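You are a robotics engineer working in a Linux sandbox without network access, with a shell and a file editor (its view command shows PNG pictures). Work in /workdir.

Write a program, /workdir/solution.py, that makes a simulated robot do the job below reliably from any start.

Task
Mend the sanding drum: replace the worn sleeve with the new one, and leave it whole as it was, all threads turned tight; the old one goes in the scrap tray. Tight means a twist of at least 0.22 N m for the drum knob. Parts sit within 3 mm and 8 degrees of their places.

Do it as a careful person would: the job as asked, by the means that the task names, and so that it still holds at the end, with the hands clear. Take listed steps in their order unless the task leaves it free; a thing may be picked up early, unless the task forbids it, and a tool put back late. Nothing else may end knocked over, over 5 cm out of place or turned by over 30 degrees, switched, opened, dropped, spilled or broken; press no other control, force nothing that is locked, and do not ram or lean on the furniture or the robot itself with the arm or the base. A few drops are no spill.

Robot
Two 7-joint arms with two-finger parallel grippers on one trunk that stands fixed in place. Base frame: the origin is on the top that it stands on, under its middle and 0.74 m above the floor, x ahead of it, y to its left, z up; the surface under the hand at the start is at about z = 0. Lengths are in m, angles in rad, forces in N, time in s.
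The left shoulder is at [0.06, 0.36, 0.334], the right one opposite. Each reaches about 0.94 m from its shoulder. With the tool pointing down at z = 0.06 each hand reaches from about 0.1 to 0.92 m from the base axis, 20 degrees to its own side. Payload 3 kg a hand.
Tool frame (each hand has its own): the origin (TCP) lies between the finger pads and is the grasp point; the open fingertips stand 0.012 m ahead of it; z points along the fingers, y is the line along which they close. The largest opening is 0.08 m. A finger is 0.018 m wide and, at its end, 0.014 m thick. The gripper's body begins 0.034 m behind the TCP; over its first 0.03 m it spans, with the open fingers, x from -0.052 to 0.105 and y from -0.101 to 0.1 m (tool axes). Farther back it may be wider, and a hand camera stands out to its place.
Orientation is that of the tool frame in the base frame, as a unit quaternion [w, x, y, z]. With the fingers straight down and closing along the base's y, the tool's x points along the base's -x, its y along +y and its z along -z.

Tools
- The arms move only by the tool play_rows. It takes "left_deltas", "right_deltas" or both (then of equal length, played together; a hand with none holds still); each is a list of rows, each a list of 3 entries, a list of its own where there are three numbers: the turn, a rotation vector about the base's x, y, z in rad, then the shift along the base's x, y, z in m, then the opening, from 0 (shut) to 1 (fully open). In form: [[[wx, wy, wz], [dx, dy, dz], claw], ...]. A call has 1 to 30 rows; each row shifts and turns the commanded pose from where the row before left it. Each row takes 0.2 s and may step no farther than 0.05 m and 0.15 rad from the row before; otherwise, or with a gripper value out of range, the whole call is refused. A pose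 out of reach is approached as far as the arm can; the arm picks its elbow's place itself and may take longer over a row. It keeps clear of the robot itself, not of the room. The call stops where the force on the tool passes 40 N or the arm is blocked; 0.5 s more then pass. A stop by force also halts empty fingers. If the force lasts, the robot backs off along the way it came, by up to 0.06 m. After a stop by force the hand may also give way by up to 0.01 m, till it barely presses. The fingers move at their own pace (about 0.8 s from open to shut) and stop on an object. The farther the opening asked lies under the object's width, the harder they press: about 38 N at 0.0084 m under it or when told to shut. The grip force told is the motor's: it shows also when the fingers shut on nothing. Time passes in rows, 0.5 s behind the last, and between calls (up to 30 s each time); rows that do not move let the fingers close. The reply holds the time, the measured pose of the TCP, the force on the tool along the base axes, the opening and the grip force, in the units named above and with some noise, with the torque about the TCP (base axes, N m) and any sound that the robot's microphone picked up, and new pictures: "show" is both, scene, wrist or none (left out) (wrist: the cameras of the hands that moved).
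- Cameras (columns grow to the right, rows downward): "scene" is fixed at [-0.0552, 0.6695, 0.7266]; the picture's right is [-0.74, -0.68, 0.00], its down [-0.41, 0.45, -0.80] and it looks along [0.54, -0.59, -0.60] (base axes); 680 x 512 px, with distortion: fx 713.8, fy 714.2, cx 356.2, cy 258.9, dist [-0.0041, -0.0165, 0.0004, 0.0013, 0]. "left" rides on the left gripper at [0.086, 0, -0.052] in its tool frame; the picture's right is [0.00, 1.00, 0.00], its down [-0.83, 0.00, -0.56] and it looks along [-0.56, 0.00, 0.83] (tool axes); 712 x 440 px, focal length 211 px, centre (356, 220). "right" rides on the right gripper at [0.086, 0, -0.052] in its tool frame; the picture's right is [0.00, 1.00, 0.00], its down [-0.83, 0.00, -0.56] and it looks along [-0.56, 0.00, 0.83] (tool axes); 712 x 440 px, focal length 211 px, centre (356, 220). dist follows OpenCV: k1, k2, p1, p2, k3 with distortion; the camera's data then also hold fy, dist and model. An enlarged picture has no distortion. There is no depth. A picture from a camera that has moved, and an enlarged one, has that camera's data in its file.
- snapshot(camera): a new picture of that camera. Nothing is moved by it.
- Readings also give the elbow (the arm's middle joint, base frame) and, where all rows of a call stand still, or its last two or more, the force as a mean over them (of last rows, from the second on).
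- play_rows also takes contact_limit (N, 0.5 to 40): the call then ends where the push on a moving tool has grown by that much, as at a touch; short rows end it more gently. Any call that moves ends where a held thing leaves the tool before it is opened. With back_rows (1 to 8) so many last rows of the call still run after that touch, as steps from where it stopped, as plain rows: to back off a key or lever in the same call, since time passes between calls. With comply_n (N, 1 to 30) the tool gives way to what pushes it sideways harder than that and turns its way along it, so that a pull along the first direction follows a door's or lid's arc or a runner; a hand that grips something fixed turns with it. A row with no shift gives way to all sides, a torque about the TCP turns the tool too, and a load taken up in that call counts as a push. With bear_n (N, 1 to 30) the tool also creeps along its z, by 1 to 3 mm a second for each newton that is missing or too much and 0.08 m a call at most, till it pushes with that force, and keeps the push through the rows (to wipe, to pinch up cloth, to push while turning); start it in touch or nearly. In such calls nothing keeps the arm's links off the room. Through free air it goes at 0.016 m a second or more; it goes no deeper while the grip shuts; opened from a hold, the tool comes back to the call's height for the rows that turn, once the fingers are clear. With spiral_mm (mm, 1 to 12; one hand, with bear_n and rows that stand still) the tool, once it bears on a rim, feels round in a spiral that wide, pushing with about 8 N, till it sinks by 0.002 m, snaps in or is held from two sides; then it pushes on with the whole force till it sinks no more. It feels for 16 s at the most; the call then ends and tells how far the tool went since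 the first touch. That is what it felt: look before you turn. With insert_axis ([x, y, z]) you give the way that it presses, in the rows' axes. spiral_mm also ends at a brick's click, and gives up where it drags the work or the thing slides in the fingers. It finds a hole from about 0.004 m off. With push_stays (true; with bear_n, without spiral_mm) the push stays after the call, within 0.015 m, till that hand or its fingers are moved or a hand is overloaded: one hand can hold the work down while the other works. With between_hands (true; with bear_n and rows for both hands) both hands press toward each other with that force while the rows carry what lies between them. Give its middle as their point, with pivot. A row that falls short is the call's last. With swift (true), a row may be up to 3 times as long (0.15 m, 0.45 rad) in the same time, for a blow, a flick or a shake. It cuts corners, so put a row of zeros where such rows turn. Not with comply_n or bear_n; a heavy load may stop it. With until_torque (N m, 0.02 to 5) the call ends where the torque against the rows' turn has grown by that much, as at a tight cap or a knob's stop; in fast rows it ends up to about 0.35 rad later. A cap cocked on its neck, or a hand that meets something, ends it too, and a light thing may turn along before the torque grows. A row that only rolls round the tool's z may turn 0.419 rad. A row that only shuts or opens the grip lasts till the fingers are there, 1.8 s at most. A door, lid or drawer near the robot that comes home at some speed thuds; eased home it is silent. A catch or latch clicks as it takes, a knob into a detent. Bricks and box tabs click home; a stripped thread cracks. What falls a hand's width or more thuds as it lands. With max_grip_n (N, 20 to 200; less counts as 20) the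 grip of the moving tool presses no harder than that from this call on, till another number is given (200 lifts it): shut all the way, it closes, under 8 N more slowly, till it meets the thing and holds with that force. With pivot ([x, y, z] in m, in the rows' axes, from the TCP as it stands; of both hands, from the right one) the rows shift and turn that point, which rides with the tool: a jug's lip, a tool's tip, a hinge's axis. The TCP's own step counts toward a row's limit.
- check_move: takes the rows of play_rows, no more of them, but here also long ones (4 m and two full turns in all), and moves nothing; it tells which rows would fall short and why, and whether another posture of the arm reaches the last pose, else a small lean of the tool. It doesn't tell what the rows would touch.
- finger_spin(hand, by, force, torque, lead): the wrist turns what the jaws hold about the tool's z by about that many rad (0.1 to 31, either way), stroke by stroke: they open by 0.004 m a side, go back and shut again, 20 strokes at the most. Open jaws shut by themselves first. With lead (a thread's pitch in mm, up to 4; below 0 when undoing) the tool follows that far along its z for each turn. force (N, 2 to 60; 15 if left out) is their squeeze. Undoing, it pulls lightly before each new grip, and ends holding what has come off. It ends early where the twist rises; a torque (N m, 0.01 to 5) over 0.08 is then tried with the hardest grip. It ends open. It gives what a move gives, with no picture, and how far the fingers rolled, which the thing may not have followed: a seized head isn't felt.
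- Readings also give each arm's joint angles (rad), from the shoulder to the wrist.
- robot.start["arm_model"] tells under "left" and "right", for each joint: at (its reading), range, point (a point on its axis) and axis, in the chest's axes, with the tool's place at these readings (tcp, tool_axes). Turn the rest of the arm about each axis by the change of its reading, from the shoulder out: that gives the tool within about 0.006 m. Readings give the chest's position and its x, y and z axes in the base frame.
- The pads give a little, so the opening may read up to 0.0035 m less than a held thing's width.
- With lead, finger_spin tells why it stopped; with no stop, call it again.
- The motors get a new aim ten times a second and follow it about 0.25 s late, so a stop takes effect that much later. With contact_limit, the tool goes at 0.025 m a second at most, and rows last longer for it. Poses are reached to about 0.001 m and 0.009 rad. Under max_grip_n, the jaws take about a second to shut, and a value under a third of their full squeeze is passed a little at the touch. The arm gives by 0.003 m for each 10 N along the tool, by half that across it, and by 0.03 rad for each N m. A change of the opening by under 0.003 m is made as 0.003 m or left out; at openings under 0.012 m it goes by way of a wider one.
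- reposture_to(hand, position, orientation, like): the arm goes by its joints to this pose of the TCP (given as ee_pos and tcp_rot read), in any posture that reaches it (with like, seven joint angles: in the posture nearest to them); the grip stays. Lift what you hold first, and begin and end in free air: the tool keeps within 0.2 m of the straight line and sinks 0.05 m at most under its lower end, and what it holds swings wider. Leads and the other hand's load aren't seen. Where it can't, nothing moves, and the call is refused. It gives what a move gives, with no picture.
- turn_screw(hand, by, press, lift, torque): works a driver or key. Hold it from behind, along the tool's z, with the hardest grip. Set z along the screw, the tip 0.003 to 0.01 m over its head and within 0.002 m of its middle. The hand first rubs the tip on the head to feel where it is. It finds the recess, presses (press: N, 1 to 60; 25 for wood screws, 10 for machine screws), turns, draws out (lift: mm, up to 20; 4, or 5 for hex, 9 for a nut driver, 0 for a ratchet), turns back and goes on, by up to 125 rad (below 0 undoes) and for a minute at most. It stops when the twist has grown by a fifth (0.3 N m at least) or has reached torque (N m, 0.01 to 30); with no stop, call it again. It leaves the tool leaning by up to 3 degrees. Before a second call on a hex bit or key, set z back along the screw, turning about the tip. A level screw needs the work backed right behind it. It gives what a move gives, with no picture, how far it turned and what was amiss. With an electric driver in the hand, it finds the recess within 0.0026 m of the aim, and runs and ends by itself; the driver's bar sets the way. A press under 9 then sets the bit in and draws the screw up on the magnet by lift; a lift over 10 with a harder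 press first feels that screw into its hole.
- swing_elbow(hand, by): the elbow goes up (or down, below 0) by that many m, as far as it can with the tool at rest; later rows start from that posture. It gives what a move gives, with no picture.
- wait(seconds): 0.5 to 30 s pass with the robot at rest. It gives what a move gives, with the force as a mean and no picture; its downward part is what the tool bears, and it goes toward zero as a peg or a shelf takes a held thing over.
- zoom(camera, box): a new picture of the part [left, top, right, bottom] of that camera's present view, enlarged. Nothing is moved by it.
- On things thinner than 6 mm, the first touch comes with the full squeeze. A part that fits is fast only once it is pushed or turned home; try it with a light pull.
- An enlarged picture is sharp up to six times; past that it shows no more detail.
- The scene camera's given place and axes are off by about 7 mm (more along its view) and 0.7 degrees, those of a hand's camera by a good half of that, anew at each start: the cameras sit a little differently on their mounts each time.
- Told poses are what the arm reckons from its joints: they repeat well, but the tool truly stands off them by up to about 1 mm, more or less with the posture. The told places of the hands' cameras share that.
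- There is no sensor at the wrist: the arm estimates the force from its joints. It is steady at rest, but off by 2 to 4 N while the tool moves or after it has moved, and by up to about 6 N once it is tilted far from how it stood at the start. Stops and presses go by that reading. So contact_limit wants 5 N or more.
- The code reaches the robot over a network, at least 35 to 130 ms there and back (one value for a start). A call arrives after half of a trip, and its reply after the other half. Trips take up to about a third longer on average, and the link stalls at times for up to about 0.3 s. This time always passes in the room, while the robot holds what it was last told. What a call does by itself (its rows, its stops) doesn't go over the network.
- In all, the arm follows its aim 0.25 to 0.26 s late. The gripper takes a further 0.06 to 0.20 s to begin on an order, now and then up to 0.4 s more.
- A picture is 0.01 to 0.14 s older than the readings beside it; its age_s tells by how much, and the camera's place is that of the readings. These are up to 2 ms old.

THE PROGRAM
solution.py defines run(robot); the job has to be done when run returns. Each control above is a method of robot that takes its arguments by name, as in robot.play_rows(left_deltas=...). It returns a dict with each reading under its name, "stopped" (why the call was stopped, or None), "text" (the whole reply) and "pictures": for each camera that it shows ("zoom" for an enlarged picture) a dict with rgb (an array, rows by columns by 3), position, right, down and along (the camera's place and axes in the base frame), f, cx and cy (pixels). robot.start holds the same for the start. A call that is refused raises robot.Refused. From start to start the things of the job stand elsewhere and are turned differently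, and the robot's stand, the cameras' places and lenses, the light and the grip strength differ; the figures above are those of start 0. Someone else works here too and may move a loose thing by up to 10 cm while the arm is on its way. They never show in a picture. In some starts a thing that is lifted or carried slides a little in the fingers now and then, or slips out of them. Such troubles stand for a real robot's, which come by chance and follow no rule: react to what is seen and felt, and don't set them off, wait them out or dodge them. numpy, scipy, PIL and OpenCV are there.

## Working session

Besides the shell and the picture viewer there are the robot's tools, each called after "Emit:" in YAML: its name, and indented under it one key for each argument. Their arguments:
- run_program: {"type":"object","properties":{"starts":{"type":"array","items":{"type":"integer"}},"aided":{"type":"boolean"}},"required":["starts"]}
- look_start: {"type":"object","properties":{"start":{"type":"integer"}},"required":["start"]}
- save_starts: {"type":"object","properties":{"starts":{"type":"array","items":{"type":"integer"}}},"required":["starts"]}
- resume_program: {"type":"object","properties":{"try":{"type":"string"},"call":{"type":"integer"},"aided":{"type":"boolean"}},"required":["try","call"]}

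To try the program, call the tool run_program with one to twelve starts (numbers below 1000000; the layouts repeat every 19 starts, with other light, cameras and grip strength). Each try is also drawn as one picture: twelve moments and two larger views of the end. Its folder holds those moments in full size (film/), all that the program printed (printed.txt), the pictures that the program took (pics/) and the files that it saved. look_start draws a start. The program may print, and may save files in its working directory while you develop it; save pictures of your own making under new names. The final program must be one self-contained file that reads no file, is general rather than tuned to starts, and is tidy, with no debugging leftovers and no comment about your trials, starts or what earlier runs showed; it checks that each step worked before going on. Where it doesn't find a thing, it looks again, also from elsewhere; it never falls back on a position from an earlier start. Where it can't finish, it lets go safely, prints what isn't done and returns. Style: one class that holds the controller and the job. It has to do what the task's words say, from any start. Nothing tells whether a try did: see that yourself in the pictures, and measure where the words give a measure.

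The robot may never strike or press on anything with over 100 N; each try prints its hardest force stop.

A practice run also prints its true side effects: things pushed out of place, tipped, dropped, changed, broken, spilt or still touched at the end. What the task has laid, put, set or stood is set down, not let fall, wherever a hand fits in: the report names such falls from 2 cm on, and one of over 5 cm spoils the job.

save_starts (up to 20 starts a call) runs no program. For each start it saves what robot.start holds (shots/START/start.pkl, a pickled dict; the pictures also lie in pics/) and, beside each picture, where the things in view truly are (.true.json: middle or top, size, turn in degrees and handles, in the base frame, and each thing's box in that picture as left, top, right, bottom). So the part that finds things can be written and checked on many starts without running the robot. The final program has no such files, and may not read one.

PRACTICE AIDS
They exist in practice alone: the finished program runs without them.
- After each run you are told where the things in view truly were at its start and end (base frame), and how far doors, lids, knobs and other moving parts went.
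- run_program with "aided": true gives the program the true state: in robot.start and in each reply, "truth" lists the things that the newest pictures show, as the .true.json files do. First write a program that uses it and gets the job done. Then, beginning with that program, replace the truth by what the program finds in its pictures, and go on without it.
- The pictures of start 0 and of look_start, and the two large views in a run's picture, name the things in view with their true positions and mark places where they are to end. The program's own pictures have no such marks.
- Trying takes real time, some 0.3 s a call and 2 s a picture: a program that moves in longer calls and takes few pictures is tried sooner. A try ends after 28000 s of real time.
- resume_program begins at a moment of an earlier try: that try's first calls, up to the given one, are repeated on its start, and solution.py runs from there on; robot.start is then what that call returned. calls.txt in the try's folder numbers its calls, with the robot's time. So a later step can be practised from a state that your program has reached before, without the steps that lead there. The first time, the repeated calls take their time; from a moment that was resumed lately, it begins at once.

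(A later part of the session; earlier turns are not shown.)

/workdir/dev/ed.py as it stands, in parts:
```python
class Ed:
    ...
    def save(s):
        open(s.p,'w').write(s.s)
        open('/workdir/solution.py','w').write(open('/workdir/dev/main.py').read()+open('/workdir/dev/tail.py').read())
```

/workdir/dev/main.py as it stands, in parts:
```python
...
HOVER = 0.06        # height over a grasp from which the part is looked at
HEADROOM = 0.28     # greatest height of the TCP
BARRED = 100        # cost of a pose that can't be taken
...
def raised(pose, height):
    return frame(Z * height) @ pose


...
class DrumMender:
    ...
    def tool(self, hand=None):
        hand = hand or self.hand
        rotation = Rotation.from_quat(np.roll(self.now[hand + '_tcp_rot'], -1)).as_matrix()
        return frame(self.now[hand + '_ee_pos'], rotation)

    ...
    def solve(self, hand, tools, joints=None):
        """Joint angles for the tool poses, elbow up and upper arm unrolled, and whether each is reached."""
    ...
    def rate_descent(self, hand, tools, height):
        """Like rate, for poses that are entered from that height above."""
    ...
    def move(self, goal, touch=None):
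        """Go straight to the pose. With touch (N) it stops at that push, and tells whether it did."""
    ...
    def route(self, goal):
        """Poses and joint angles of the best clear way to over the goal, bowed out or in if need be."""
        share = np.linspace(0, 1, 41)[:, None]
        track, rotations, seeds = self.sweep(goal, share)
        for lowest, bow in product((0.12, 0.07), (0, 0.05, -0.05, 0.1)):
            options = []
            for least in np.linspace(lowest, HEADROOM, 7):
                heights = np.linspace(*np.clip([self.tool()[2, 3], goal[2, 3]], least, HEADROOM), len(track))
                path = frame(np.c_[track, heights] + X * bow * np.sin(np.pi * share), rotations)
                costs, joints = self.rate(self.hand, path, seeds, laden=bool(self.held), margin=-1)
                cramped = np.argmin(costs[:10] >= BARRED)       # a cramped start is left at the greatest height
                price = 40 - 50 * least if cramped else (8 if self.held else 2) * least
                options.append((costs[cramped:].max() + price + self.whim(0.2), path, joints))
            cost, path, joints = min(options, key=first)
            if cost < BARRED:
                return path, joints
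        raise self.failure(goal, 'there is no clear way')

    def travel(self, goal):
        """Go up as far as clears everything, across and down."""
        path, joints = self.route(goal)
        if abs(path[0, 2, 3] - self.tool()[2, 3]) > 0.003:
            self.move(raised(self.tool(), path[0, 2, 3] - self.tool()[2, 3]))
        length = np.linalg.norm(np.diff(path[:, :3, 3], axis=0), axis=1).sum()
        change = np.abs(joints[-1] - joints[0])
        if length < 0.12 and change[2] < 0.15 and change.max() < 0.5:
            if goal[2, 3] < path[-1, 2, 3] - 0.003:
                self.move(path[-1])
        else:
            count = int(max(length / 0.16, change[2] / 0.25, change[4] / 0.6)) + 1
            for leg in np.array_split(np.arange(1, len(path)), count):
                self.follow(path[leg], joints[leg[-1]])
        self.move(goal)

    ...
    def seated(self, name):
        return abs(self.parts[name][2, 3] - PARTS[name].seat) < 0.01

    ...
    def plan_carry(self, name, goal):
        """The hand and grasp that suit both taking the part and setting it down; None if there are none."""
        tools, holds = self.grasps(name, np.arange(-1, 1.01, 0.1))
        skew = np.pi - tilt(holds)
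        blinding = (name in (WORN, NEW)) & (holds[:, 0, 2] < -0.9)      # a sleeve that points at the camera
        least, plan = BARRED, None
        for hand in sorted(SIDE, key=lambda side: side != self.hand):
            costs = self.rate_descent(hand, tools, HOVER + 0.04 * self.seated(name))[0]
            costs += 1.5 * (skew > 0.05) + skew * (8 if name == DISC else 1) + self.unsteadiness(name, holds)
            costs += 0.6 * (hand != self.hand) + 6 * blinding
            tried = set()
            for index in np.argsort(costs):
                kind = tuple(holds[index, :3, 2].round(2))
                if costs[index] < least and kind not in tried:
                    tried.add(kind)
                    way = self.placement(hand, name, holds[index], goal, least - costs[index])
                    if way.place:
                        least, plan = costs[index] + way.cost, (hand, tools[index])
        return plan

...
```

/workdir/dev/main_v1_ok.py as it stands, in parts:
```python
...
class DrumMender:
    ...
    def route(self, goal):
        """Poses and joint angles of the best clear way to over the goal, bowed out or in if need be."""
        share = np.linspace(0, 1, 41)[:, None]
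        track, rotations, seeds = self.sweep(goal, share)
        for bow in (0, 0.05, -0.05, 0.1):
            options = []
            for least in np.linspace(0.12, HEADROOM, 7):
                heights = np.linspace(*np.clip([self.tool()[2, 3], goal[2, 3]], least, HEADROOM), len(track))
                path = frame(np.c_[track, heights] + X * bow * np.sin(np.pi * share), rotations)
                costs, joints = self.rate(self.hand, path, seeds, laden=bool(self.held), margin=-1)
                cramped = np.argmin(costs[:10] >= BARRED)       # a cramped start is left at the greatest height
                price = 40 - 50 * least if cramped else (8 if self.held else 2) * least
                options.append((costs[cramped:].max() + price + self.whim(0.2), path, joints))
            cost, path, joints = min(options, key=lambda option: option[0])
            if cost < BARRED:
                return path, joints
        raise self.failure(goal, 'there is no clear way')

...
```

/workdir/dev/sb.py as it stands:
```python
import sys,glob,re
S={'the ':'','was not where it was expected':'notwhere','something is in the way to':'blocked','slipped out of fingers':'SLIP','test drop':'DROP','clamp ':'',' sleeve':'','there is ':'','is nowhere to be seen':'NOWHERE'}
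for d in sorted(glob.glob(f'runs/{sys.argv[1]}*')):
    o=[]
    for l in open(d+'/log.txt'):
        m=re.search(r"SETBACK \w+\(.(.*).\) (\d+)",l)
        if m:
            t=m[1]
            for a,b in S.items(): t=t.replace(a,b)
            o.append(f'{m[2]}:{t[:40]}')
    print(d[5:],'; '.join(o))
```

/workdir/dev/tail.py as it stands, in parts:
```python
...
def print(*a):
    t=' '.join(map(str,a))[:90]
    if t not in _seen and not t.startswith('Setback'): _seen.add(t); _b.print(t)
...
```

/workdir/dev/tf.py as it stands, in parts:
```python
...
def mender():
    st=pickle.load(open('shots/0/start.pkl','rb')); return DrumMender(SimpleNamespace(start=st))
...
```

Emit:
run_program:
  starts: [3109,3120,3128,3139,3110,3111,3112,3113,3114,3115,3116,3117]

```text
start 3109: the program ran to its end; ended at 819 s after 371 calls; force stops 0; side effects: none; picture: runs/043_start3109/film.png
truly, at the start (base frame, m): sanding drum middle [0.235, 0.035, 0.075], turned -73.0 degrees; new sleeve middle [0.341, 0.09, 0.021], turned -127.0 degrees; clamp disc middle [0.235, 0.035, 0.132], turned -73.0 degrees; drum knob middle [0.235, 0.035, 0.154], turned -73.0 degrees; worn sleeve middle [0.235, 0.035, 0.09], turned -73.0 degrees; scrap tray top [0.333, -0.227, 0.004], turned 103.0 degrees; leaflet middle [0.535, 0.068, 0.133], turned -92.0 degrees; spares board middle [0.299, 0.284, 0.012], turned -96.0 degrees; scrap tray middle [0.333, -0.227, 0.018], turned -77.0 degrees
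truly, at the end (base frame, m): sanding drum middle [0.233, 0.034, 0.075], turned -73.0 degrees; new sleeve middle [0.233, 0.033, 0.09], turned 141.0 degrees; clamp disc middle [0.233, 0.034, 0.132], turned 136.0 degrees; drum knob middle [0.233, 0.034, 0.154], turned -140.0 degrees; worn sleeve middle [0.334, -0.228, 0.042], turned 174.0 degrees; scrap tray top [0.333, -0.228, 0.004], turned 103.0 degrees; spares board middle [0.299, 0.284, 0.012], turned -96.0 degrees
The drum is mended.

start 3120: the program ran to its end; ended at 815 s after 388 calls; force stops 1, the hardest at 40 N; side effects: none; picture: runs/043_start3120/film.png
truly, at the start (base frame, m): sanding drum middle [0.274, 0.143, 0.075], turned -139.0 degrees; new sleeve middle [0.366, 0.205, 0.021], turned 34.0 degrees; clamp disc middle [0.274, 0.143, 0.132], turned -139.0 degrees; drum knob middle [0.274, 0.143, 0.154], turned -139.0 degrees; worn sleeve middle [0.274, 0.143, 0.09], turned -139.0 degrees; scrap tray top [0.353, -0.139, 0.004], turned 68.0 degrees; leaflet middle [0.575, 0.018, 0.133], turned -86.0 degrees; scrap tray middle [0.353, -0.139, 0.018], turned -112.0 degrees; spares board middle [0.332, 0.362, 0.012], turned -80.0 degrees
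truly, at the end (base frame, m): sanding drum middle [0.265, 0.146, 0.075], turned -137.0 degrees; new sleeve middle [0.265, 0.146, 0.09], turned 100.0 degrees; clamp disc middle [0.264, 0.146, 0.132], turned 175.0 degrees; drum knob middle [0.265, 0.146, 0.154], turned -111.0 degrees; worn sleeve middle [0.352, -0.141, 0.042], turned -153.0 degrees; scrap tray top [0.353, -0.139, 0.004], turned 68.0 degrees; spares board middle [0.332, 0.362, 0.012], turned -80.0 degrees
The drum is mended.

start 3128: the program ran to its end; ended at 829 s after 386 calls; force stops 0; side effects: none; picture: runs/043_start3128/film.png
truly, at the start (base frame, m): sanding drum middle [0.235, 0.035, 0.075], turned -73.0 degrees; new sleeve middle [0.341, 0.09, 0.021], turned -127.0 degrees; clamp disc middle [0.235, 0.035, 0.132], turned -73.0 degrees; drum knob middle [0.235, 0.035, 0.154], turned -73.0 degrees; worn sleeve middle [0.235, 0.035, 0.09], turned -73.0 degrees; scrap tray top [0.333, -0.227, 0.004], turned 103.0 degrees; scrap tray middle [0.333, -0.227, 0.018], turned -77.0 degrees; leaflet middle [0.535, 0.068, 0.133], turned -92.0 degrees; spares board middle [0.299, 0.284, 0.012], turned -96.0 degrees
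truly, at the end (base frame, m): sanding drum middle [0.234, 0.034, 0.075], turned -73.0 degrees; new sleeve middle [0.234, 0.034, 0.09], turned 153.0 degrees; clamp disc middle [0.233, 0.035, 0.132], turned 31.0 degrees; drum knob middle [0.234, 0.034, 0.154], turned -28.0 degrees; worn sleeve middle [0.333, -0.228, 0.042], turned -51.0 degrees; scrap tray top [0.333, -0.227, 0.004], turned 103.0 degrees; spares board middle [0.299, 0.284, 0.012], turned -96.0 degrees
The drum is mended.

start 3139: the program ran to its end; ended at 956 s after 469 calls; force stops 1, the hardest at 40 N; side effects: none; picture: runs/043_start3139/film.png
truly, at the start (base frame, m): sanding drum middle [0.274, 0.143, 0.075], turned -139.0 degrees; new sleeve middle [0.366, 0.205, 0.021], turned 34.0 degrees; clamp disc middle [0.274, 0.143, 0.132], turned -139.0 degrees; drum knob middle [0.274, 0.143, 0.154], turned -139.0 degrees; worn sleeve middle [0.274, 0.143, 0.09], turned -139.0 degrees; scrap tray top [0.353, -0.139, 0.004], turned 68.0 degrees; spares board middle [0.332, 0.362, 0.012], turned -80.0 degrees; leaflet middle [0.575, 0.018, 0.133], turned -86.0 degrees; scrap tray middle [0.353, -0.139, 0.018], turned -112.0 degrees
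truly, at the end (base frame, m): sanding drum middle [0.274, 0.137, 0.075], turned -139.0 degrees; new sleeve middle [0.274, 0.137, 0.09], turned 33.0 degrees; clamp disc middle [0.274, 0.138, 0.132], turned 15.0 degrees; drum knob middle [0.274, 0.137, 0.154], turned 45.0 degrees; worn sleeve middle [0.352, -0.139, 0.042], turned 169.0 degrees; scrap tray top [0.353, -0.139, 0.004], turned 68.0 degrees; spares board middle [0.332, 0.362, 0.012], turned -80.0 degrees
The drum is mended.

start 3110: the program ran to its end; ended at 789 s after 362 calls; force stops 0; side effects: none; picture: runs/043_start3110/film.png
truly, at the start (base frame, m): sanding drum middle [0.301, 0.018, 0.075], turned -25.0 degrees; new sleeve middle [0.349, 0.24, 0.047], turned -120.0 degrees; clamp disc middle [0.301, 0.018, 0.132], turned -25.0 degrees; drum knob middle [0.301, 0.018, 0.154], turned -25.0 degrees; worn sleeve middle [0.301, 0.018, 0.09], turned -25.0 degrees; scrap tray top [0.309, -0.229, 0.004], turned 54.0 degrees; spares board middle [0.339, 0.286, 0.012], turned -98.0 degrees; leaflet middle [0.568, 0.064, 0.133], turned -84.0 degrees; scrap tray middle [0.309, -0.229, 0.018], turned -126.0 degrees
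truly, at the end (base frame, m): sanding drum middle [0.299, 0.018, 0.075], turned -25.0 degrees; new sleeve middle [0.299, 0.018, 0.09], turned -31.0 degrees; clamp disc middle [0.299, 0.018, 0.132], turned 7.0 degrees; drum knob middle [0.299, 0.018, 0.154], turned 23.0 degrees; worn sleeve middle [0.309, -0.227, 0.042], turned 120.0 degrees; scrap tray top [0.309, -0.23, 0.004], turned 54.0 degrees; spares board middle [0.339, 0.286, 0.012], turned -98.0 degrees
The drum is mended.

start 3111: the program ran to its end; ended at 856 s after 395 calls; force stops 0; side effects: none; picture: runs/043_start3111/film.png
truly, at the start (base frame, m): sanding drum middle [0.328, -0.018, 0.075], turned -74.0 degrees; new sleeve middle [0.331, 0.235, 0.047], turned -171.0 degrees; clamp disc middle [0.328, -0.018, 0.132], turned -74.0 degrees; drum knob middle [0.328, -0.018, 0.154], turned -74.0 degrees; worn sleeve middle [0.328, -0.018, 0.09], turned -74.0 degrees; scrap tray top [0.341, -0.225, 0.004], turned 68.0 degrees; spares board middle [0.343, 0.28, 0.012], turned -86.0 degrees; leaflet middle [0.608, 0.035, 0.133], turned -87.0 degrees; scrap tray middle [0.341, -0.225, 0.018], turned -112.0 degrees
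truly, at the end (base frame, m): sanding drum middle [0.327, -0.02, 0.075], turned -74.0 degrees; new sleeve middle [0.327, -0.02, 0.09], turned -125.0 degrees; clamp disc middle [0.327, -0.019, 0.132], turned 34.0 degrees; drum knob middle [0.327, -0.02, 0.154], turned 29.0 degrees; worn sleeve middle [0.34, -0.223, 0.042], turned 75.0 degrees; scrap tray top [0.341, -0.225, 0.004], turned 68.0 degrees
The drum is mended.

start 3112: the program ran to its end; ended at 769 s after 350 calls; force stops 0; side effects: none; picture: runs/043_start3112/film.png
truly, at the start (base frame, m): sanding drum middle [0.33, 0.008, 0.075], turned -121.0 degrees; new sleeve middle [0.319, 0.213, 0.047], turned 20.0 degrees; clamp disc middle [0.33, 0.008, 0.132], turned -121.0 degrees; drum knob middle [0.33, 0.008, 0.154], turned -121.0 degrees; worn sleeve middle [0.33, 0.008, 0.09], turned -121.0 degrees; scrap tray top [0.331, -0.22, 0.004], turned 76.0 degrees; scrap tray middle [0.331, -0.22, 0.018], turned -104.0 degrees; leaflet middle [0.58, 0.082, 0.133], turned -88.0 degrees; spares board middle [0.312, 0.268, 0.012], turned -91.0 degrees
truly, at the end (base frame, m): sanding drum middle [0.329, 0.005, 0.075], turned -121.0 degrees; new sleeve middle [0.329, 0.004, 0.09], turned -142.0 degrees; clamp disc middle [0.329, 0.005, 0.132], turned 7.0 degrees; drum knob middle [0.329, 0.005, 0.154], turned 94.0 degrees; worn sleeve middle [0.328, -0.221, 0.042], turned 37.0 degrees; scrap tray top [0.332, -0.221, 0.004], turned 76.0 degrees
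The drum is mended.

start 3113: the program ran to its end; ended at 790 s after 367 calls; force stops 0; side effects: none; picture: runs/043_start3113/film.png
truly, at the start (base frame, m): sanding drum middle [0.247, 0.098, 0.075], turned -116.0 degrees; new sleeve middle [0.334, 0.298, 0.047], turned -174.0 degrees; clamp disc middle [0.247, 0.098, 0.132], turned -116.0 degrees; drum knob middle [0.247, 0.098, 0.154], turned -116.0 degrees; worn sleeve middle [0.247, 0.098, 0.09], turned -116.0 degrees; scrap tray top [0.373, -0.211, 0.004], turned 81.0 degrees; scrap tray middle [0.373, -0.211, 0.018], turned -99.0 degrees; leaflet middle [0.593, 0.181, 0.133], turned -76.0 degrees
truly, at the end (base frame, m): sanding drum middle [0.244, 0.094, 0.075], turned -114.0 degrees; new sleeve middle [0.244, 0.094, 0.09], turned 155.0 degrees; clamp disc middle [0.244, 0.094, 0.132], turned -113.0 degrees; drum knob middle [0.244, 0.094, 0.154], turned -16.0 degrees; worn sleeve middle [0.369, -0.212, 0.042], turned -148.0 degrees; scrap tray top [0.373, -0.211, 0.004], turned 81.0 degrees; spares board middle [0.327, 0.31, 0.012], turned -85.0 degrees
The drum is mended.

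start 3114: the program ran to its end; ended at 781 s after 362 calls; force stops 0; side effects: none; picture: runs/043_start3114/film.png
truly, at the start (base frame, m): sanding drum middle [0.359, 0.028, 0.075], turned -55.0 degrees; new sleeve middle [0.315, 0.217, 0.047], turned -171.0 degrees; clamp disc middle [0.359, 0.028, 0.132], turned -55.0 degrees; drum knob middle [0.359, 0.028, 0.154], turned -55.0 degrees; worn sleeve middle [0.359, 0.028, 0.09], turned -55.0 degrees; scrap tray top [0.35, -0.241, 0.004], turned 112.0 degrees; spares board middle [0.299, 0.268, 0.012], turned -77.0 degrees; leaflet middle [0.605, 0.048, 0.133], turned -89.0 degrees; scrap tray middle [0.35, -0.241, 0.018], turned -68.0 degrees
truly, at the end (base frame, m): sanding drum middle [0.359, 0.027, 0.075], turned -55.0 degrees; new sleeve middle [0.36, 0.027, 0.09], turned 16.0 degrees; clamp disc middle [0.359, 0.027, 0.132], turned -147.0 degrees; drum knob middle [0.359, 0.027, 0.154], turned -104.0 degrees; worn sleeve middle [0.349, -0.24, 0.042], turned -81.0 degrees; scrap tray top [0.35, -0.242, 0.004], turned 112.0 degrees
The drum is mended.

start 3115: the program ran to its end; ended at 833 s after 403 calls; force stops 0; side effects: none; picture: runs/043_start3115/film.png
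truly, at the start (base frame, m): sanding drum middle [0.423, 0.055, 0.075], turned -65.0 degrees; new sleeve middle [0.359, 0.174, 0.021], turned -176.0 degrees; clamp disc middle [0.423, 0.055, 0.132], turned -65.0 degrees; drum knob middle [0.423, 0.055, 0.154], turned -65.0 degrees; worn sleeve middle [0.423, 0.055, 0.09], turned -65.0 degrees; scrap tray top [0.369, -0.168, 0.004], turned 103.0 degrees; scrap tray middle [0.369, -0.168, 0.018], turned -77.0 degrees; spares board middle [0.35, 0.319, 0.012], turned -88.0 degrees; leaflet middle [0.636, 0.119, 0.133], turned -94.0 degrees
truly, at the end (base frame, m): sanding drum middle [0.417, 0.054, 0.075], turned -65.0 degrees; new sleeve middle [0.417, 0.054, 0.09], turned 71.0 degrees; worn sleeve middle [0.373, -0.168, 0.042], turned 158.0 degrees; scrap tray top [0.37, -0.169, 0.004], turned 103.0 degrees
The drum is mended.

start 3116: the program ran to its end; ended at 700 s after 357 calls; force stops 0; side effects: none; picture: runs/043_start3116/film.png
truly, at the start (base frame, m): sanding drum middle [0.337, 0.106, 0.075], turned -105.0 degrees; new sleeve middle [0.43, 0.374, 0.047], turned -113.0 degrees; clamp disc middle [0.337, 0.106, 0.132], turned -105.0 degrees; drum knob middle [0.337, 0.106, 0.154], turned -105.0 degrees; worn sleeve middle [0.337, 0.106, 0.09], turned -105.0 degrees; scrap tray top [0.329, -0.14, 0.004], turned 90.0 degrees; leaflet middle [0.571, -0.002, 0.133], turned -98.0 degrees; scrap tray middle [0.329, -0.14, 0.018], turned -90.0 degrees; spares board middle [0.343, 0.373, 0.012], turned -116.0 degrees
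truly, at the end (base frame, m): sanding drum middle [0.336, 0.103, 0.075], turned -105.0 degrees; new sleeve middle [0.336, 0.103, 0.09], turned -158.0 degrees; clamp disc middle [0.247, 0.093, 0.004], turned 167.0 degrees; worn sleeve middle [0.333, -0.14, 0.042], turned -59.0 degrees; scrap tray top [0.329, -0.14, 0.004], turned 90.0 degrees; scrap tray middle [0.329, -0.14, 0.018], turned -90.0 degrees; leaflet middle [0.571, -0.002, 0.133], turned -98.0 degrees; spares board middle [0.343, 0.373, 0.012], turned -116.0 degrees
Not done: fit the clamp disc; screw the knob tight; check the scrap tray; take the hands c

start 3117: the program ran to its end; ended at 805 s after 370 calls; force stops 1, the hardest at 40 N; side effects: none; picture: runs/043_start3117/film.png
truly, at the start (base frame, m): sanding drum middle [0.311, -0.015, 0.075], turned -76.0 degrees; new sleeve middle [0.333, 0.236, 0.047], turned 69.0 degrees; clamp disc middle [0.311, -0.015, 0.132], turned -76.0 degrees; drum knob middle [0.311, -0.015, 0.154], turned -76.0 degrees; worn sleeve middle [0.311, -0.015, 0.09], turned -76.0 degrees; scrap tray top [0.299, -0.303, 0.004], turned 73.0 degrees; leaflet middle [0.541, 0.077, 0.133], turned -99.0 degrees; spares board middle [0.297, 0.246, 0.012], turned -90.0 degrees; scrap tray middle [0.299, -0.303, 0.018], turned -107.0 degrees
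truly, at the end (base frame, m): sanding drum middle [0.305, -0.019, 0.075], turned -74.0 degrees; new sleeve middle [0.305, -0.019, 0.09], turned -118.0 degrees; clamp disc middle [0.304, -0.019, 0.132], turned 113.0 degrees; drum knob middle [0.305, -0.019, 0.154], turned -25.0 degrees; worn sleeve middle [0.318, -0.28, 0.042], turned 112.0 degrees; scrap tray top [0.299, -0.303, 0.004], turned 73.0 degrees; scrap tray middle [0.299, -0.303, 0.018], turned -107.0 degrees
The drum is mended.
```

```bash
cd /workdir && python3 dev/sb.py 043 | cut -c1-260; for s in 3120 3139 3117; do echo == $s; grep -B3 -A1 -m1 "hardest at 40" runs/043_start$s/log.txt | cut -c1-200 | sed "s/'stops so far[^']*', //"; done; echo == 3116; grep -B14 -A12 -m1 "SETBACK" runs/043_start3116/log.txt | cut -c1-210
```

```text
043_start3109 
043_start3110 0:disc SLIP
043_start3111 0:worn SLIP; 1:disc SLIP
043_start3112 0:new notwhere
043_start3113 0:knob SLIP; 1:knob notwhere
043_start3114 
043_start3115 
043_start3116 0:disc SLIP; 1:disc notwhere; 2:disc SLIP; 3:disc SLIP; 4:hand did not get where it was sent; 5:no clear way; 6:no clear way; 7:no clear way; 8:no clear way; 9:no clear way; 10:no clear way; 11:no clear way; 12:no clear way; 13:no clear way; 14:n
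043_start3117 
043_start3120 0:hand did not get where it was sent
043_start3128 
043_start3139 0:disc SLIP; 1:worn SLIP; 2:worn SLIP; 3:hand did not get where it was sent; 4:disc SLIP; 5:knob notwhere
== 3120
435   c play_r l  [0.3488, 0.2312, 0.0865] w 0.058 F [2.7, 1.0, 0.4] q [0.12, -0.03, 0.24, 2.93, 2.27, 0.52, 0.3] 
435 sight 39 new sleeve  1 0.91  ([0.3654, 0.2053, 0.0219], 89.8) d [-0.7 -0.2  0.7] 
437   c play_r l  [0.3488, 0.2315, 0.0863] w 0.058 F [4.4, 0.7, 0.6] q [0.12, -0.03, 0.24, 2.93, 2.28, 0.53, 0.28] 
440   c play_r l {'contact_limit': 7} [0.3494, 0.2307, 0.0293] w 0.058 F [3.0, 1.6, 0.8] q [0.1, 0.24, 0.18, 2.83, 2.41, 0.61, 0.02] ['stopped in row 15 (left h
440   settled [ 2.2 -0.7 -1.1] [-0. -5. -2.] True
== 3139
521   c play_r l  [0.3502, 0.2316, 0.0874] w 0.058 F [0.1, 1.5, 0.2] q [0.12, -0.03, 0.24, 2.93, 2.25, 0.52, 0.31] 
521 sight 52 new sleeve  1 0.93  ([0.367, 0.2053, 0.0224], 90.1) d [0.1 0.3 0.9] 
522   c play_r l  [0.3501, 0.2306, 0.0872] w 0.058 F [0.3, 2.0, 0.6] q [0.12, -0.03, 0.24, 2.93, 2.27, 0.52, 0.29] 
526   c play_r l {'contact_limit': 7} [0.3497, 0.2309, 0.0301] w 0.058 F [-0.3, 2.3, 0.8] q [0.1, 0.24, 0.18, 2.84, 2.42, 0.62, 0.02] ['stopped in row 15 (left 
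526   settled [ 1.5  0.2 -1.7] [ 4.  2. -2.] True
== 3117
526   settled [ 0.3 -0.1  0.3] [0. 2. 0.] False
526 LOWER clamp disc drum [ 0.3109 -0.0151  0.1617] hold [-0.7 -0.1  9.8] [ 0.    0.01 -1.  ]
528   c play_r l {'contact_limit': 9} [0.3114, -0.0158, 0.1616] w 0.0414 F [-1.1, 1.2, -0.9] q [0.96, 0.02, 0.02, 2.56, 0.0, 0.56, -2.56] ['stopped in row 4 (left hand): the force on the tool changed 
536   c play_r l {'spiral_mm': 4} [0.3123, -0.0134, 0.1419] w 0.0414 F [-0.1, 0.7, 1.2] q [0.95, 0.06, 0.03, 2.57, -0.01, 0.5, -2.55] ['the left tool went since the first touch: [0.0009, 0.0024, -0.00
536 lowered short 0.1
== 3116
362   c play_r r {'contact_limit': 7} [0.3371, 0.1022, 0.1427] w 0.0582 F [1.2, -0.2, -0.1] q [1.04, 0.27, -0.02, 2.26, 0.01, 0.61, -1.07] 
362   settled [-0.1  0.3 -0.3] [-1. -2. -2.] False
362 sight 32 clamp disc  1 0.81  ([0.3372, 0.1028, 0.1324], 0.5) d [-0.3  0.5 -0.8] 
363   c play_r r {'contact_limit': 7} [0.3368, 0.1029, 0.1415] w 0.0582 F [1.6, -0.2, 0.6] q [1.05, 0.27, -0.02, 2.27, -0.01, 0.6, -1.06] 
364   c play_r r {'contact_limit': 7} [0.3364, 0.1031, 0.1416] w 0.0582 F [1.7, -0.5, 1.1] q [1.04, 0.27, -0.01, 2.26, 0.01, 0.62, -1.07] 
365   c play_r r {'contact_limit': 7} [0.3382, 0.1028, 0.1414] w 0.0582 F [0.6, 0.1, 0.1] q [1.04, 0.27, -0.01, 2.26, 0.01, 0.6, -1.07] 
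366   c play_r r {'contact_limit': 7} [0.3376, 0.1021, 0.1412] w 0.0582 F [0.8, 0.4, -0.1] q [1.05, 0.27, -0.02, 2.26, -0.0, 0.62, -1.06] 
366   c play_r r {'contact_limit': 7} [0.3363, 0.1032, 0.1428] w 0.0582 F [0.5, 0.1, -0.1] q [1.05, 0.27, -0.01, 2.26, 0.01, 0.61, -1.06] 
366   settled [-0.8  0.6 -1.2] [ 3. -2.  7.] False
368   c play_r r {'max_grip_n': 200} [0.3363, 0.1031, 0.1425] w 0.0416 F [0.5, 0.1, 0.0] q [1.05, 0.27, -0.01, 2.26, 0.01, 0.61, -1.06] 
370   c play_r r  [0.3365, 0.1033, 0.1996] w 0.0416 F [1.3, -0.5, -1.1] q [1.04, 0.16, -0.0, 2.24, 0.0, 0.74, -1.06] 
373   c repost r  [0.2099, 0.0435, 0.2005] w 0.0416 F [2.0, -0.5, -1.3] q [1.2, -0.13, 0.02, 2.6, -0.0, 0.67, 0.82] 
375   c play_r r  [0.2109, 0.0432, 0.1071] w 0.0 F [1.0, -0.6, -0.3] q [1.18, 0.12, 0.03, 2.63, -0.02, 0.4, 0.84] ['heard: thud', 'stopped in row 5 (right hand): the held thing left the tool; the commanded pose
376   c play_r r  [0.2112, 0.0434, 0.107] w 0.0577 F [0.6, -0.7, -0.7] q [1.18, 0.12, 0.03, 2.63, -0.02, 0.4, 0.84] 
376 SETBACK RuntimeError('the clamp disc slipped out of the fingers') 0
378   c play_r r  [0.2113, 0.0433, 0.1203] w 0.0577 F [1.3, -0.1, -1.1] q [1.18, 0.08, 0.04, 2.63, -0.02, 0.44, 0.84] 
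379   c repost r  [0.2332, 0.0432, 0.2614] w 0.0577 F [0.9, -0.5, -1.7] q [1.1, -0.18, 0.0, 2.46, 0.22, 0.97, 0.97] 
380   c play_r r  [0.2333, 0.0434, 0.2605] w 0.0577 F [0.9, -0.7, -0.8] q [1.1, -0.18, 0.0, 2.46, 0.22, 0.97, 0.97] 
380 map [('drum base', [0.34, 0.104], 75), ('scrap tray', [0.336, -0.144], 89), ('spares board', [0.344, 0.372], 65)] missed []
380 sight 33 clamp disc  11 0.93  ([0.2072, 0.0541, 0.0009], 3.9) d [12.7 -6.7 -7.1] 
380 sight 34 clamp disc  11 0.66  ([0.0679, -0.3019, 0.0241], 85.0) d [  8.8 -10.   16.1] 
380 sight 35 clamp disc  11 0.65  ([0.0743, 0.2876, 0.0429], 85.0) d [17.1 -5.2 34.9] 
390   c repost r  [0.2074, 0.0544, 0.1909] w 0.0577 F [0.9, -0.6, 1.1] q [1.2, -0.08, 0.03, 2.58, 0.01, 0.65, -0.55] 
391   c play_r r  [0.2073, 0.0543, 0.1909] w 0.0577 F [1.7, -1.1, 1.0] q [1.2, -0.09, 0.03, 2.58, -0.01, 0.64, -0.52] 
391 sight 36 clamp disc  1 0.88  ([0.2063, 0.0548, 0.0027], 2.6) d [-1.   0.7  1.8] 
391 STEP bring ('worn sleeve', 'scrap tray') real 271
391 TAKE worn sleeve left [0.337 0.103 0.121] lean 0.0 yaw -0.79
```

```bash
cd /workdir && L=runs/043_start3116/log.txt; n=$(grep -n "SETBACK.*where it was sent" $L | head -1 | cut -d: -f1); sed -n "$((n-13)),$((n+3))p" $L | cut -c1-230; echo ..; tail -4 $L | cut -c1-200; echo == 3117; grep -m1 -B2 -A1 "stops so far" runs/043_start3117/log.txt | cut -c1-420; echo == 3120;  L=runs/043_start3120/log.txt; n=$(grep -n "SETBACK.*where it was sent" $L | head -1 | cut -d: -f1); sed -n "$((n-9)),$((n+6))p" $L | cut -c1-150
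```

```text
653   c play_r l  [0.3321, 0.1454, 0.0915] w 0.0585 F [-1.0, -1.4, 0.3] q [0.38, 0.07, 0.02, 2.92, 2.14, 0.91, 0.15] 
653 sight 65 clamp disc  1 0.93  ([0.3297, 0.1442, 0.0184], 0.1) d [-2.  -0.1 -1.7] 
655   c play_r l  [0.3294, 0.1441, 0.0914] w 0.0585 F [-1.1, -1.9, 0.4] q [0.38, 0.07, 0.03, 2.92, 2.15, 0.91, 0.15] 
658   c play_r l {'contact_limit': 7} [0.3298, 0.1438, 0.0291] w 0.0585 F [-0.5, -1.5, 0.9] q [0.36, 0.35, 0.01, 2.82, 2.22, 1.01, -0.03] 
658   settled [-0.1 -0.   0.6] [-3. -4. -1.] False
658 sight 66 clamp disc  1 0.91  ([0.3298, 0.1444, 0.0181], 1.2) d [ 0.1  0.2 -0.3] 
658   settled [0.3 0.1 0.5] [-3. -4. -1.] False
661   c play_r l {'max_grip_n': 200} [0.3297, 0.1438, 0.0292] w 0.0423 F [-0.7, -1.6, 1.2] q [0.36, 0.35, 0.01, 2.82, 2.22, 1.01, -0.03] 
666   c play_r l  [0.3294, 0.1439, 0.28] w 0.042 F [-1.4, -1.9, -0.6] q [-1.54, 1.1, 2.15, 2.8, 2.29, -0.31, -0.04] 
666 REFUSED reposture_to it found no way there; nothing moved {'hand': 'left', 'position': [0.2091404314107273, 0.08828071960707244, 0.28], 'orientation': [-0.3261703409805382, -0.27602808440090554, 0.8852910312837392, -0.18352437
668   c play_r l  [0.2877, 0.1106, 0.2797] w 0.042 F [-0.1, -0.8, 0.0] q [-1.26, 1.25, 2.05, 2.73, 2.28, -0.51, -0.23] 
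669   c play_r l  [0.248, 0.0934, 0.2798] w 0.042 F [-0.5, -1.9, 1.1] q [-1.12, 1.01, 1.89, 2.56, 2.86, -0.57, -1.07] ['left hand out of reach, approached as far as the arm can: row 5 (row 5: joint 5, 6 at its end (1 is at the sho
670   c play_r l  [0.2459, 0.0928, 0.2787] w 0.042 F [-0.6, -2.1, 1.4] q [-1.11, 1.02, 1.88, 2.56, 2.84, -0.57, -1.08] ['left hand out of reach, approached as far as the arm can: row 1 (row 1: joint 5, 6 at its end (1 is at the sh
670 SETBACK RuntimeError('the hand did not get where it was sent') 4
670 SETBACK RuntimeError('there is no clear way') 5
670 SETBACK RuntimeError('there is no clear way') 6
670 SETBACK RuntimeError('there is no clear way') 7
..
700 SETBACK RuntimeError('there is no clear way') 29
700 SETBACK RuntimeError('there is no clear way') 30
700 SETBACK RuntimeError('there is no clear way') 31
700 SETBACK RuntimeError('there is no clear way') 32
== 3117
526 LOWER clamp disc drum [ 0.3109 -0.0151  0.1617] hold [-0.7 -0.1  9.8] [ 0.    0.01 -1.  ]
528   c play_r l {'contact_limit': 9} [0.3114, -0.0158, 0.1616] w 0.0414 F [-1.1, 1.2, -0.9] q [0.96, 0.02, 0.02, 2.56, 0.0, 0.56, -2.56] ['stopped in row 4 (left hand): the force on the tool changed by as much as was asked; the commanded pose now li']
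536   c play_r l {'spiral_mm': 4} [0.3123, -0.0134, 0.1419] w 0.0414 F [-0.1, 0.7, 1.2] q [0.95, 0.06, 0.03, 2.57, -0.01, 0.5, -2.55] ['the left tool went since the first touch: [0.0009, 0.0024, -0.0001]', 'stops so far: 1, the hardest at 40 N', 'stopped in row 3 (left hand): the force on the tool passed its limit at 40 N (the readings are from after the ']
536 lowered short 0.1
== 3120
440 sight 40 new sleeve  1 0.92  ([0.366, 0.2052, 0.0222], 90.0) d [ 0.6 -0.1  0.3] 
442   c play_r l {'contact_limit': 7} [0.3492, 0.2311, 0.0292] w 0.058 F [3.1, 0.9, 1.7] q [0.1, 0.24, 0.18, 2.84, 2.41, 0.61, 0.03] ['stops so far: 1
442   settled [ 1.3 -0.3 -1.4] [-0. -6. -5.] True
444   c play_r l {'max_grip_n': 20} [0.3492, 0.231, 0.0292] w 0.0415 F [3.2, 1.1, 1.1] q [0.1, 0.24, 0.18, 2.84, 2.41, 0.61, 0.03] ['stops so far: 1, 
448   c play_r l  [0.3493, 0.2313, 0.2803] w 0.0412 F [3.3, 1.2, -0.9] q [1.41, -1.0, -0.83, 2.79, 2.25, -0.57, 0.28] ['stops so far: 1, the hardest a
448 REFUSED reposture_to it found no way there; nothing moved {'hand': 'left', 'position': [0.38653843719455816, 0.31651524866048597, 0.28], 'orientat
449   c play_r l  [0.3644, 0.2528, 0.2795] w 0.0412 F [3.0, 0.4, 1.2] q [1.37, -1.11, -0.95, 2.76, 2.27, -0.57, -0.33] ['stops so far: 1, the hardest 
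451   c play_r l  [0.3791, 0.2822, 0.28] w 0.0412 F [3.2, -0.5, 0.1] q [1.31, -1.15, -1.14, 2.64, 2.52, -0.57, -1.32] ['stops so far: 1, the hardest a
453   c play_r l  [0.3841, 0.3019, 0.2791] w 0.0412 F [3.2, 0.0, 0.2] q [1.26, -1.06, -1.29, 2.55, 2.85, -0.57, -2.09] ['left hand out of reach, appro
453 SETBACK RuntimeError('the hand did not get where it was sent') 0
455   c repost l  [0.5, 0.4432, 0.2509] w 0.0412 F [4.1, -1.6, -0.9] q [0.79, -0.49, -0.99, 2.66, 2.09, 0.14, -1.68] ['stops so far: 1, the hardest at
457   c repost l  [0.5528, 0.5376, 0.2237] w 0.0412 F [4.3, -3.7, -2.4] q [0.43, -0.01, -0.86, 2.56, 2.44, 0.7, -2.55] ['stops so far: 1, the hardest 
458   c repost l  [0.5721, 0.5689, 0.1956] w 0.0412 F [5.6, -1.3, -2.5] q [0.11, 0.18, -0.61, 2.46, 2.27, 0.84, -3.0] ['stops so far: 1, the hardest a
460   c repost l  [0.5545, 0.5743, 0.1674] w 0.0412 F [4.1, -1.9, -0.9] q [-0.15, 0.21, -0.39, 2.39, 1.69, 0.77, -3.0] ['stops so far: 1, the hardest 
462   c repost l  [0.5057, 0.571, 0.1436] w 0.0412 F [3.8, 0.2, 0.5] q [-0.44, 0.24, -0.19, 2.35, 1.06, 0.93, -2.79] ['stops so far: 1, the hardest at
463   c repost l  [0.4498, 0.5688, 0.1202] w 0.0412 F [4.2, 1.6, 0.2] q [-0.73, 0.4, 0.0, 2.17, 0.63, 1.31, -2.71] ['stops so far: 1, the hardest at 4
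```

```bash
cd /workdir && python3 - <<'EOF'
import sys; sys.path.insert(0,'dev'); from ed import Ed
e=Ed('dev/main.py')
e.rep('''        for lowest, bow in product((0.12, 0.07), (0, 0.05, -0.05, 0.1)):
            options = []
            for least in np.linspace(lowest, HEADROOM, 7):''','''        for bow in (0, 0.05, -0.05, 0.1):
            options = []
            for least in np.linspace(CRUISE, HEADROOM, 7):''')
e.rep('''HEADROOM = 0.28 ''','''CRUISE = 0.12       # least height of the TCP on its way
HEADROOM = 0.28 ''')
e.rep('''        if abs(path[0, 2, 3] - self.tool()[2, 3]) > 0.003:
            self.move(raised(self.tool(), path[0, 2, 3] - self.tool()[2, 3]))
''','''        self.rise(path[0, 2, 3] - self.tool()[2, 3])
''')
e.rep('''    def travel(self, goal):''','''    def rise(self, height):
        """Go straight up by the height, or as far as the arm can without swinging its elbow round."""
        steps = raised(self.tool(), np.linspace(0, height, 12)[:, None])
        reached = self.solve(self.hand, steps, np.tile(self.now[self.hand + '_joint angles'], (len(steps), 1)))[1]
        if abs(height) > 0.003:
            self.move(steps[max(0, np.argmin([*reached, False]) - 1)])

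    def travel(self, goal):''')
e.rep('''            costs = self.rate_descent(hand, tools, HOVER + 0.04 * self.seated(name))[0]
''','''            costs = self.rate_descent(hand, tools, lift)[0]
''')
e.rep('''        least, plan = BARRED, None
''','''        lift = max(HOVER + 0.04 * self.seated(name), CRUISE - self.parts[name][2, 3])
        least, plan = BARRED, None
''')
e.save()
EOF
awk 'length>120' dev/main.py; python3 dev/tp.py > /tmp/after2.txt;  diff <(sed 's/ [0-9]*s//g' /tmp/after.txt) <(sed 's/ [0-9]*s//g' /tmp/after2.txt); grep "^ 4" /tmp/before.txt /tmp/after2.txt; python3 -c "
import sys; sys.path.insert(0,'dev'); from tp import *
print(np.round(mender().arms['left']['range'],2).tolist())"; ls runs/043_start3120/pics | grep -v json | tr '\n' ' ' | cut -c1-600
```

```text
5c5
<  4 rr | r 0.0>0.0 table lie0.0 c4 [0.39 0.05] | r 0.3>0.3crap lie0.0 c2 | l 0.7>0.7 table lie1.6 c32 [0.15 0.02]
---
>  4 rr | r 0.0>0.0 table lie0.0 c4 [0.39 0.05] | r 0.3>0.3crap lie0.0 c2 | l 0.3>0.1 table lie1.6 c31 [ 0.24 -0.04]
/tmp/before.txt: 4 rr | r 0.0>0.0 table lie0.0 c4 1s [0.39 0.05] | r 0.3>0.3 scrap lie0.0 c2 1s | l 0.7>0.7 table lie1.6 c32 1s [0.15 0.02]
/tmp/after2.txt: 4 rr | r 0.0>0.0 table lie0.0 c4 1s [0.39 0.05] | r 0.3>0.3 scrap lie0.0 c2 2s | l 0.3>0.1 table lie1.6 c31 1s [ 0.24 -0.04]
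[[-2.86, 2.86], [-1.73, 1.73], [-2.86, 2.86], [0.1, 3.04], [-2.86, 2.86], [-0.58, 3.12], [-3.65, 2.08]]
000_left.png 000_right.png 000_scene.png 016_left.png 018_left.png 020_left.png 025_left.png 027_zoom.png 028_zoom.png 032_zoom.png 034_zoom.png 039_zoom.png 041_zoom.png 044_zoom.png 048_zoom.png 049_zoom.png 065_right.png 068_right.png 070_right.png 074_right.png 076_zoom.png 077_zoom.png 079_zoom.png 082_zoom.png 085_zoom.png 088_zoom.png 092_zoom.png 096_zoom.png 097_zoom.png 101_right.png 102_zoom.png 106_zoom.png 111_zoom.png 114_zoom.png 126_zoom.png 136_zoom.png 139_zoom.png 147_zoom.png 157_zoom.png 161_zoom.png 188_zoom.png 193_zoom.png 199_zoom.png 202_zoom.png 210_zoom.png 215_zoom
```

```bash
cd /workdir && wc -l dev/main.py solution.py && tail -5 dev/tail.py && ls runs | tail -15
```

```text
  1157 dev/main.py
  1245 solution.py
  2402 total
        s.claw[s.hand]=(s.width()+0.012)/0.08; d=s.rng.normal(0,0.004,3)*(X+Y)
        s.play([(0*Z,d)]*3); s.grip(OPENING); raise RuntimeError(f'test drop {name}')
def run(robot):
    (Drop if DROPS else Dev)(robot).mend()
DROPS=False
042_start3103
042_start3104
042_start3105
043_start3109
043_start3110
043_start3111
043_start3112
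043_start3113
043_start3114
043_start3115
043_start3116
043_start3117
043_start3120
043_start3128
043_start3139
```

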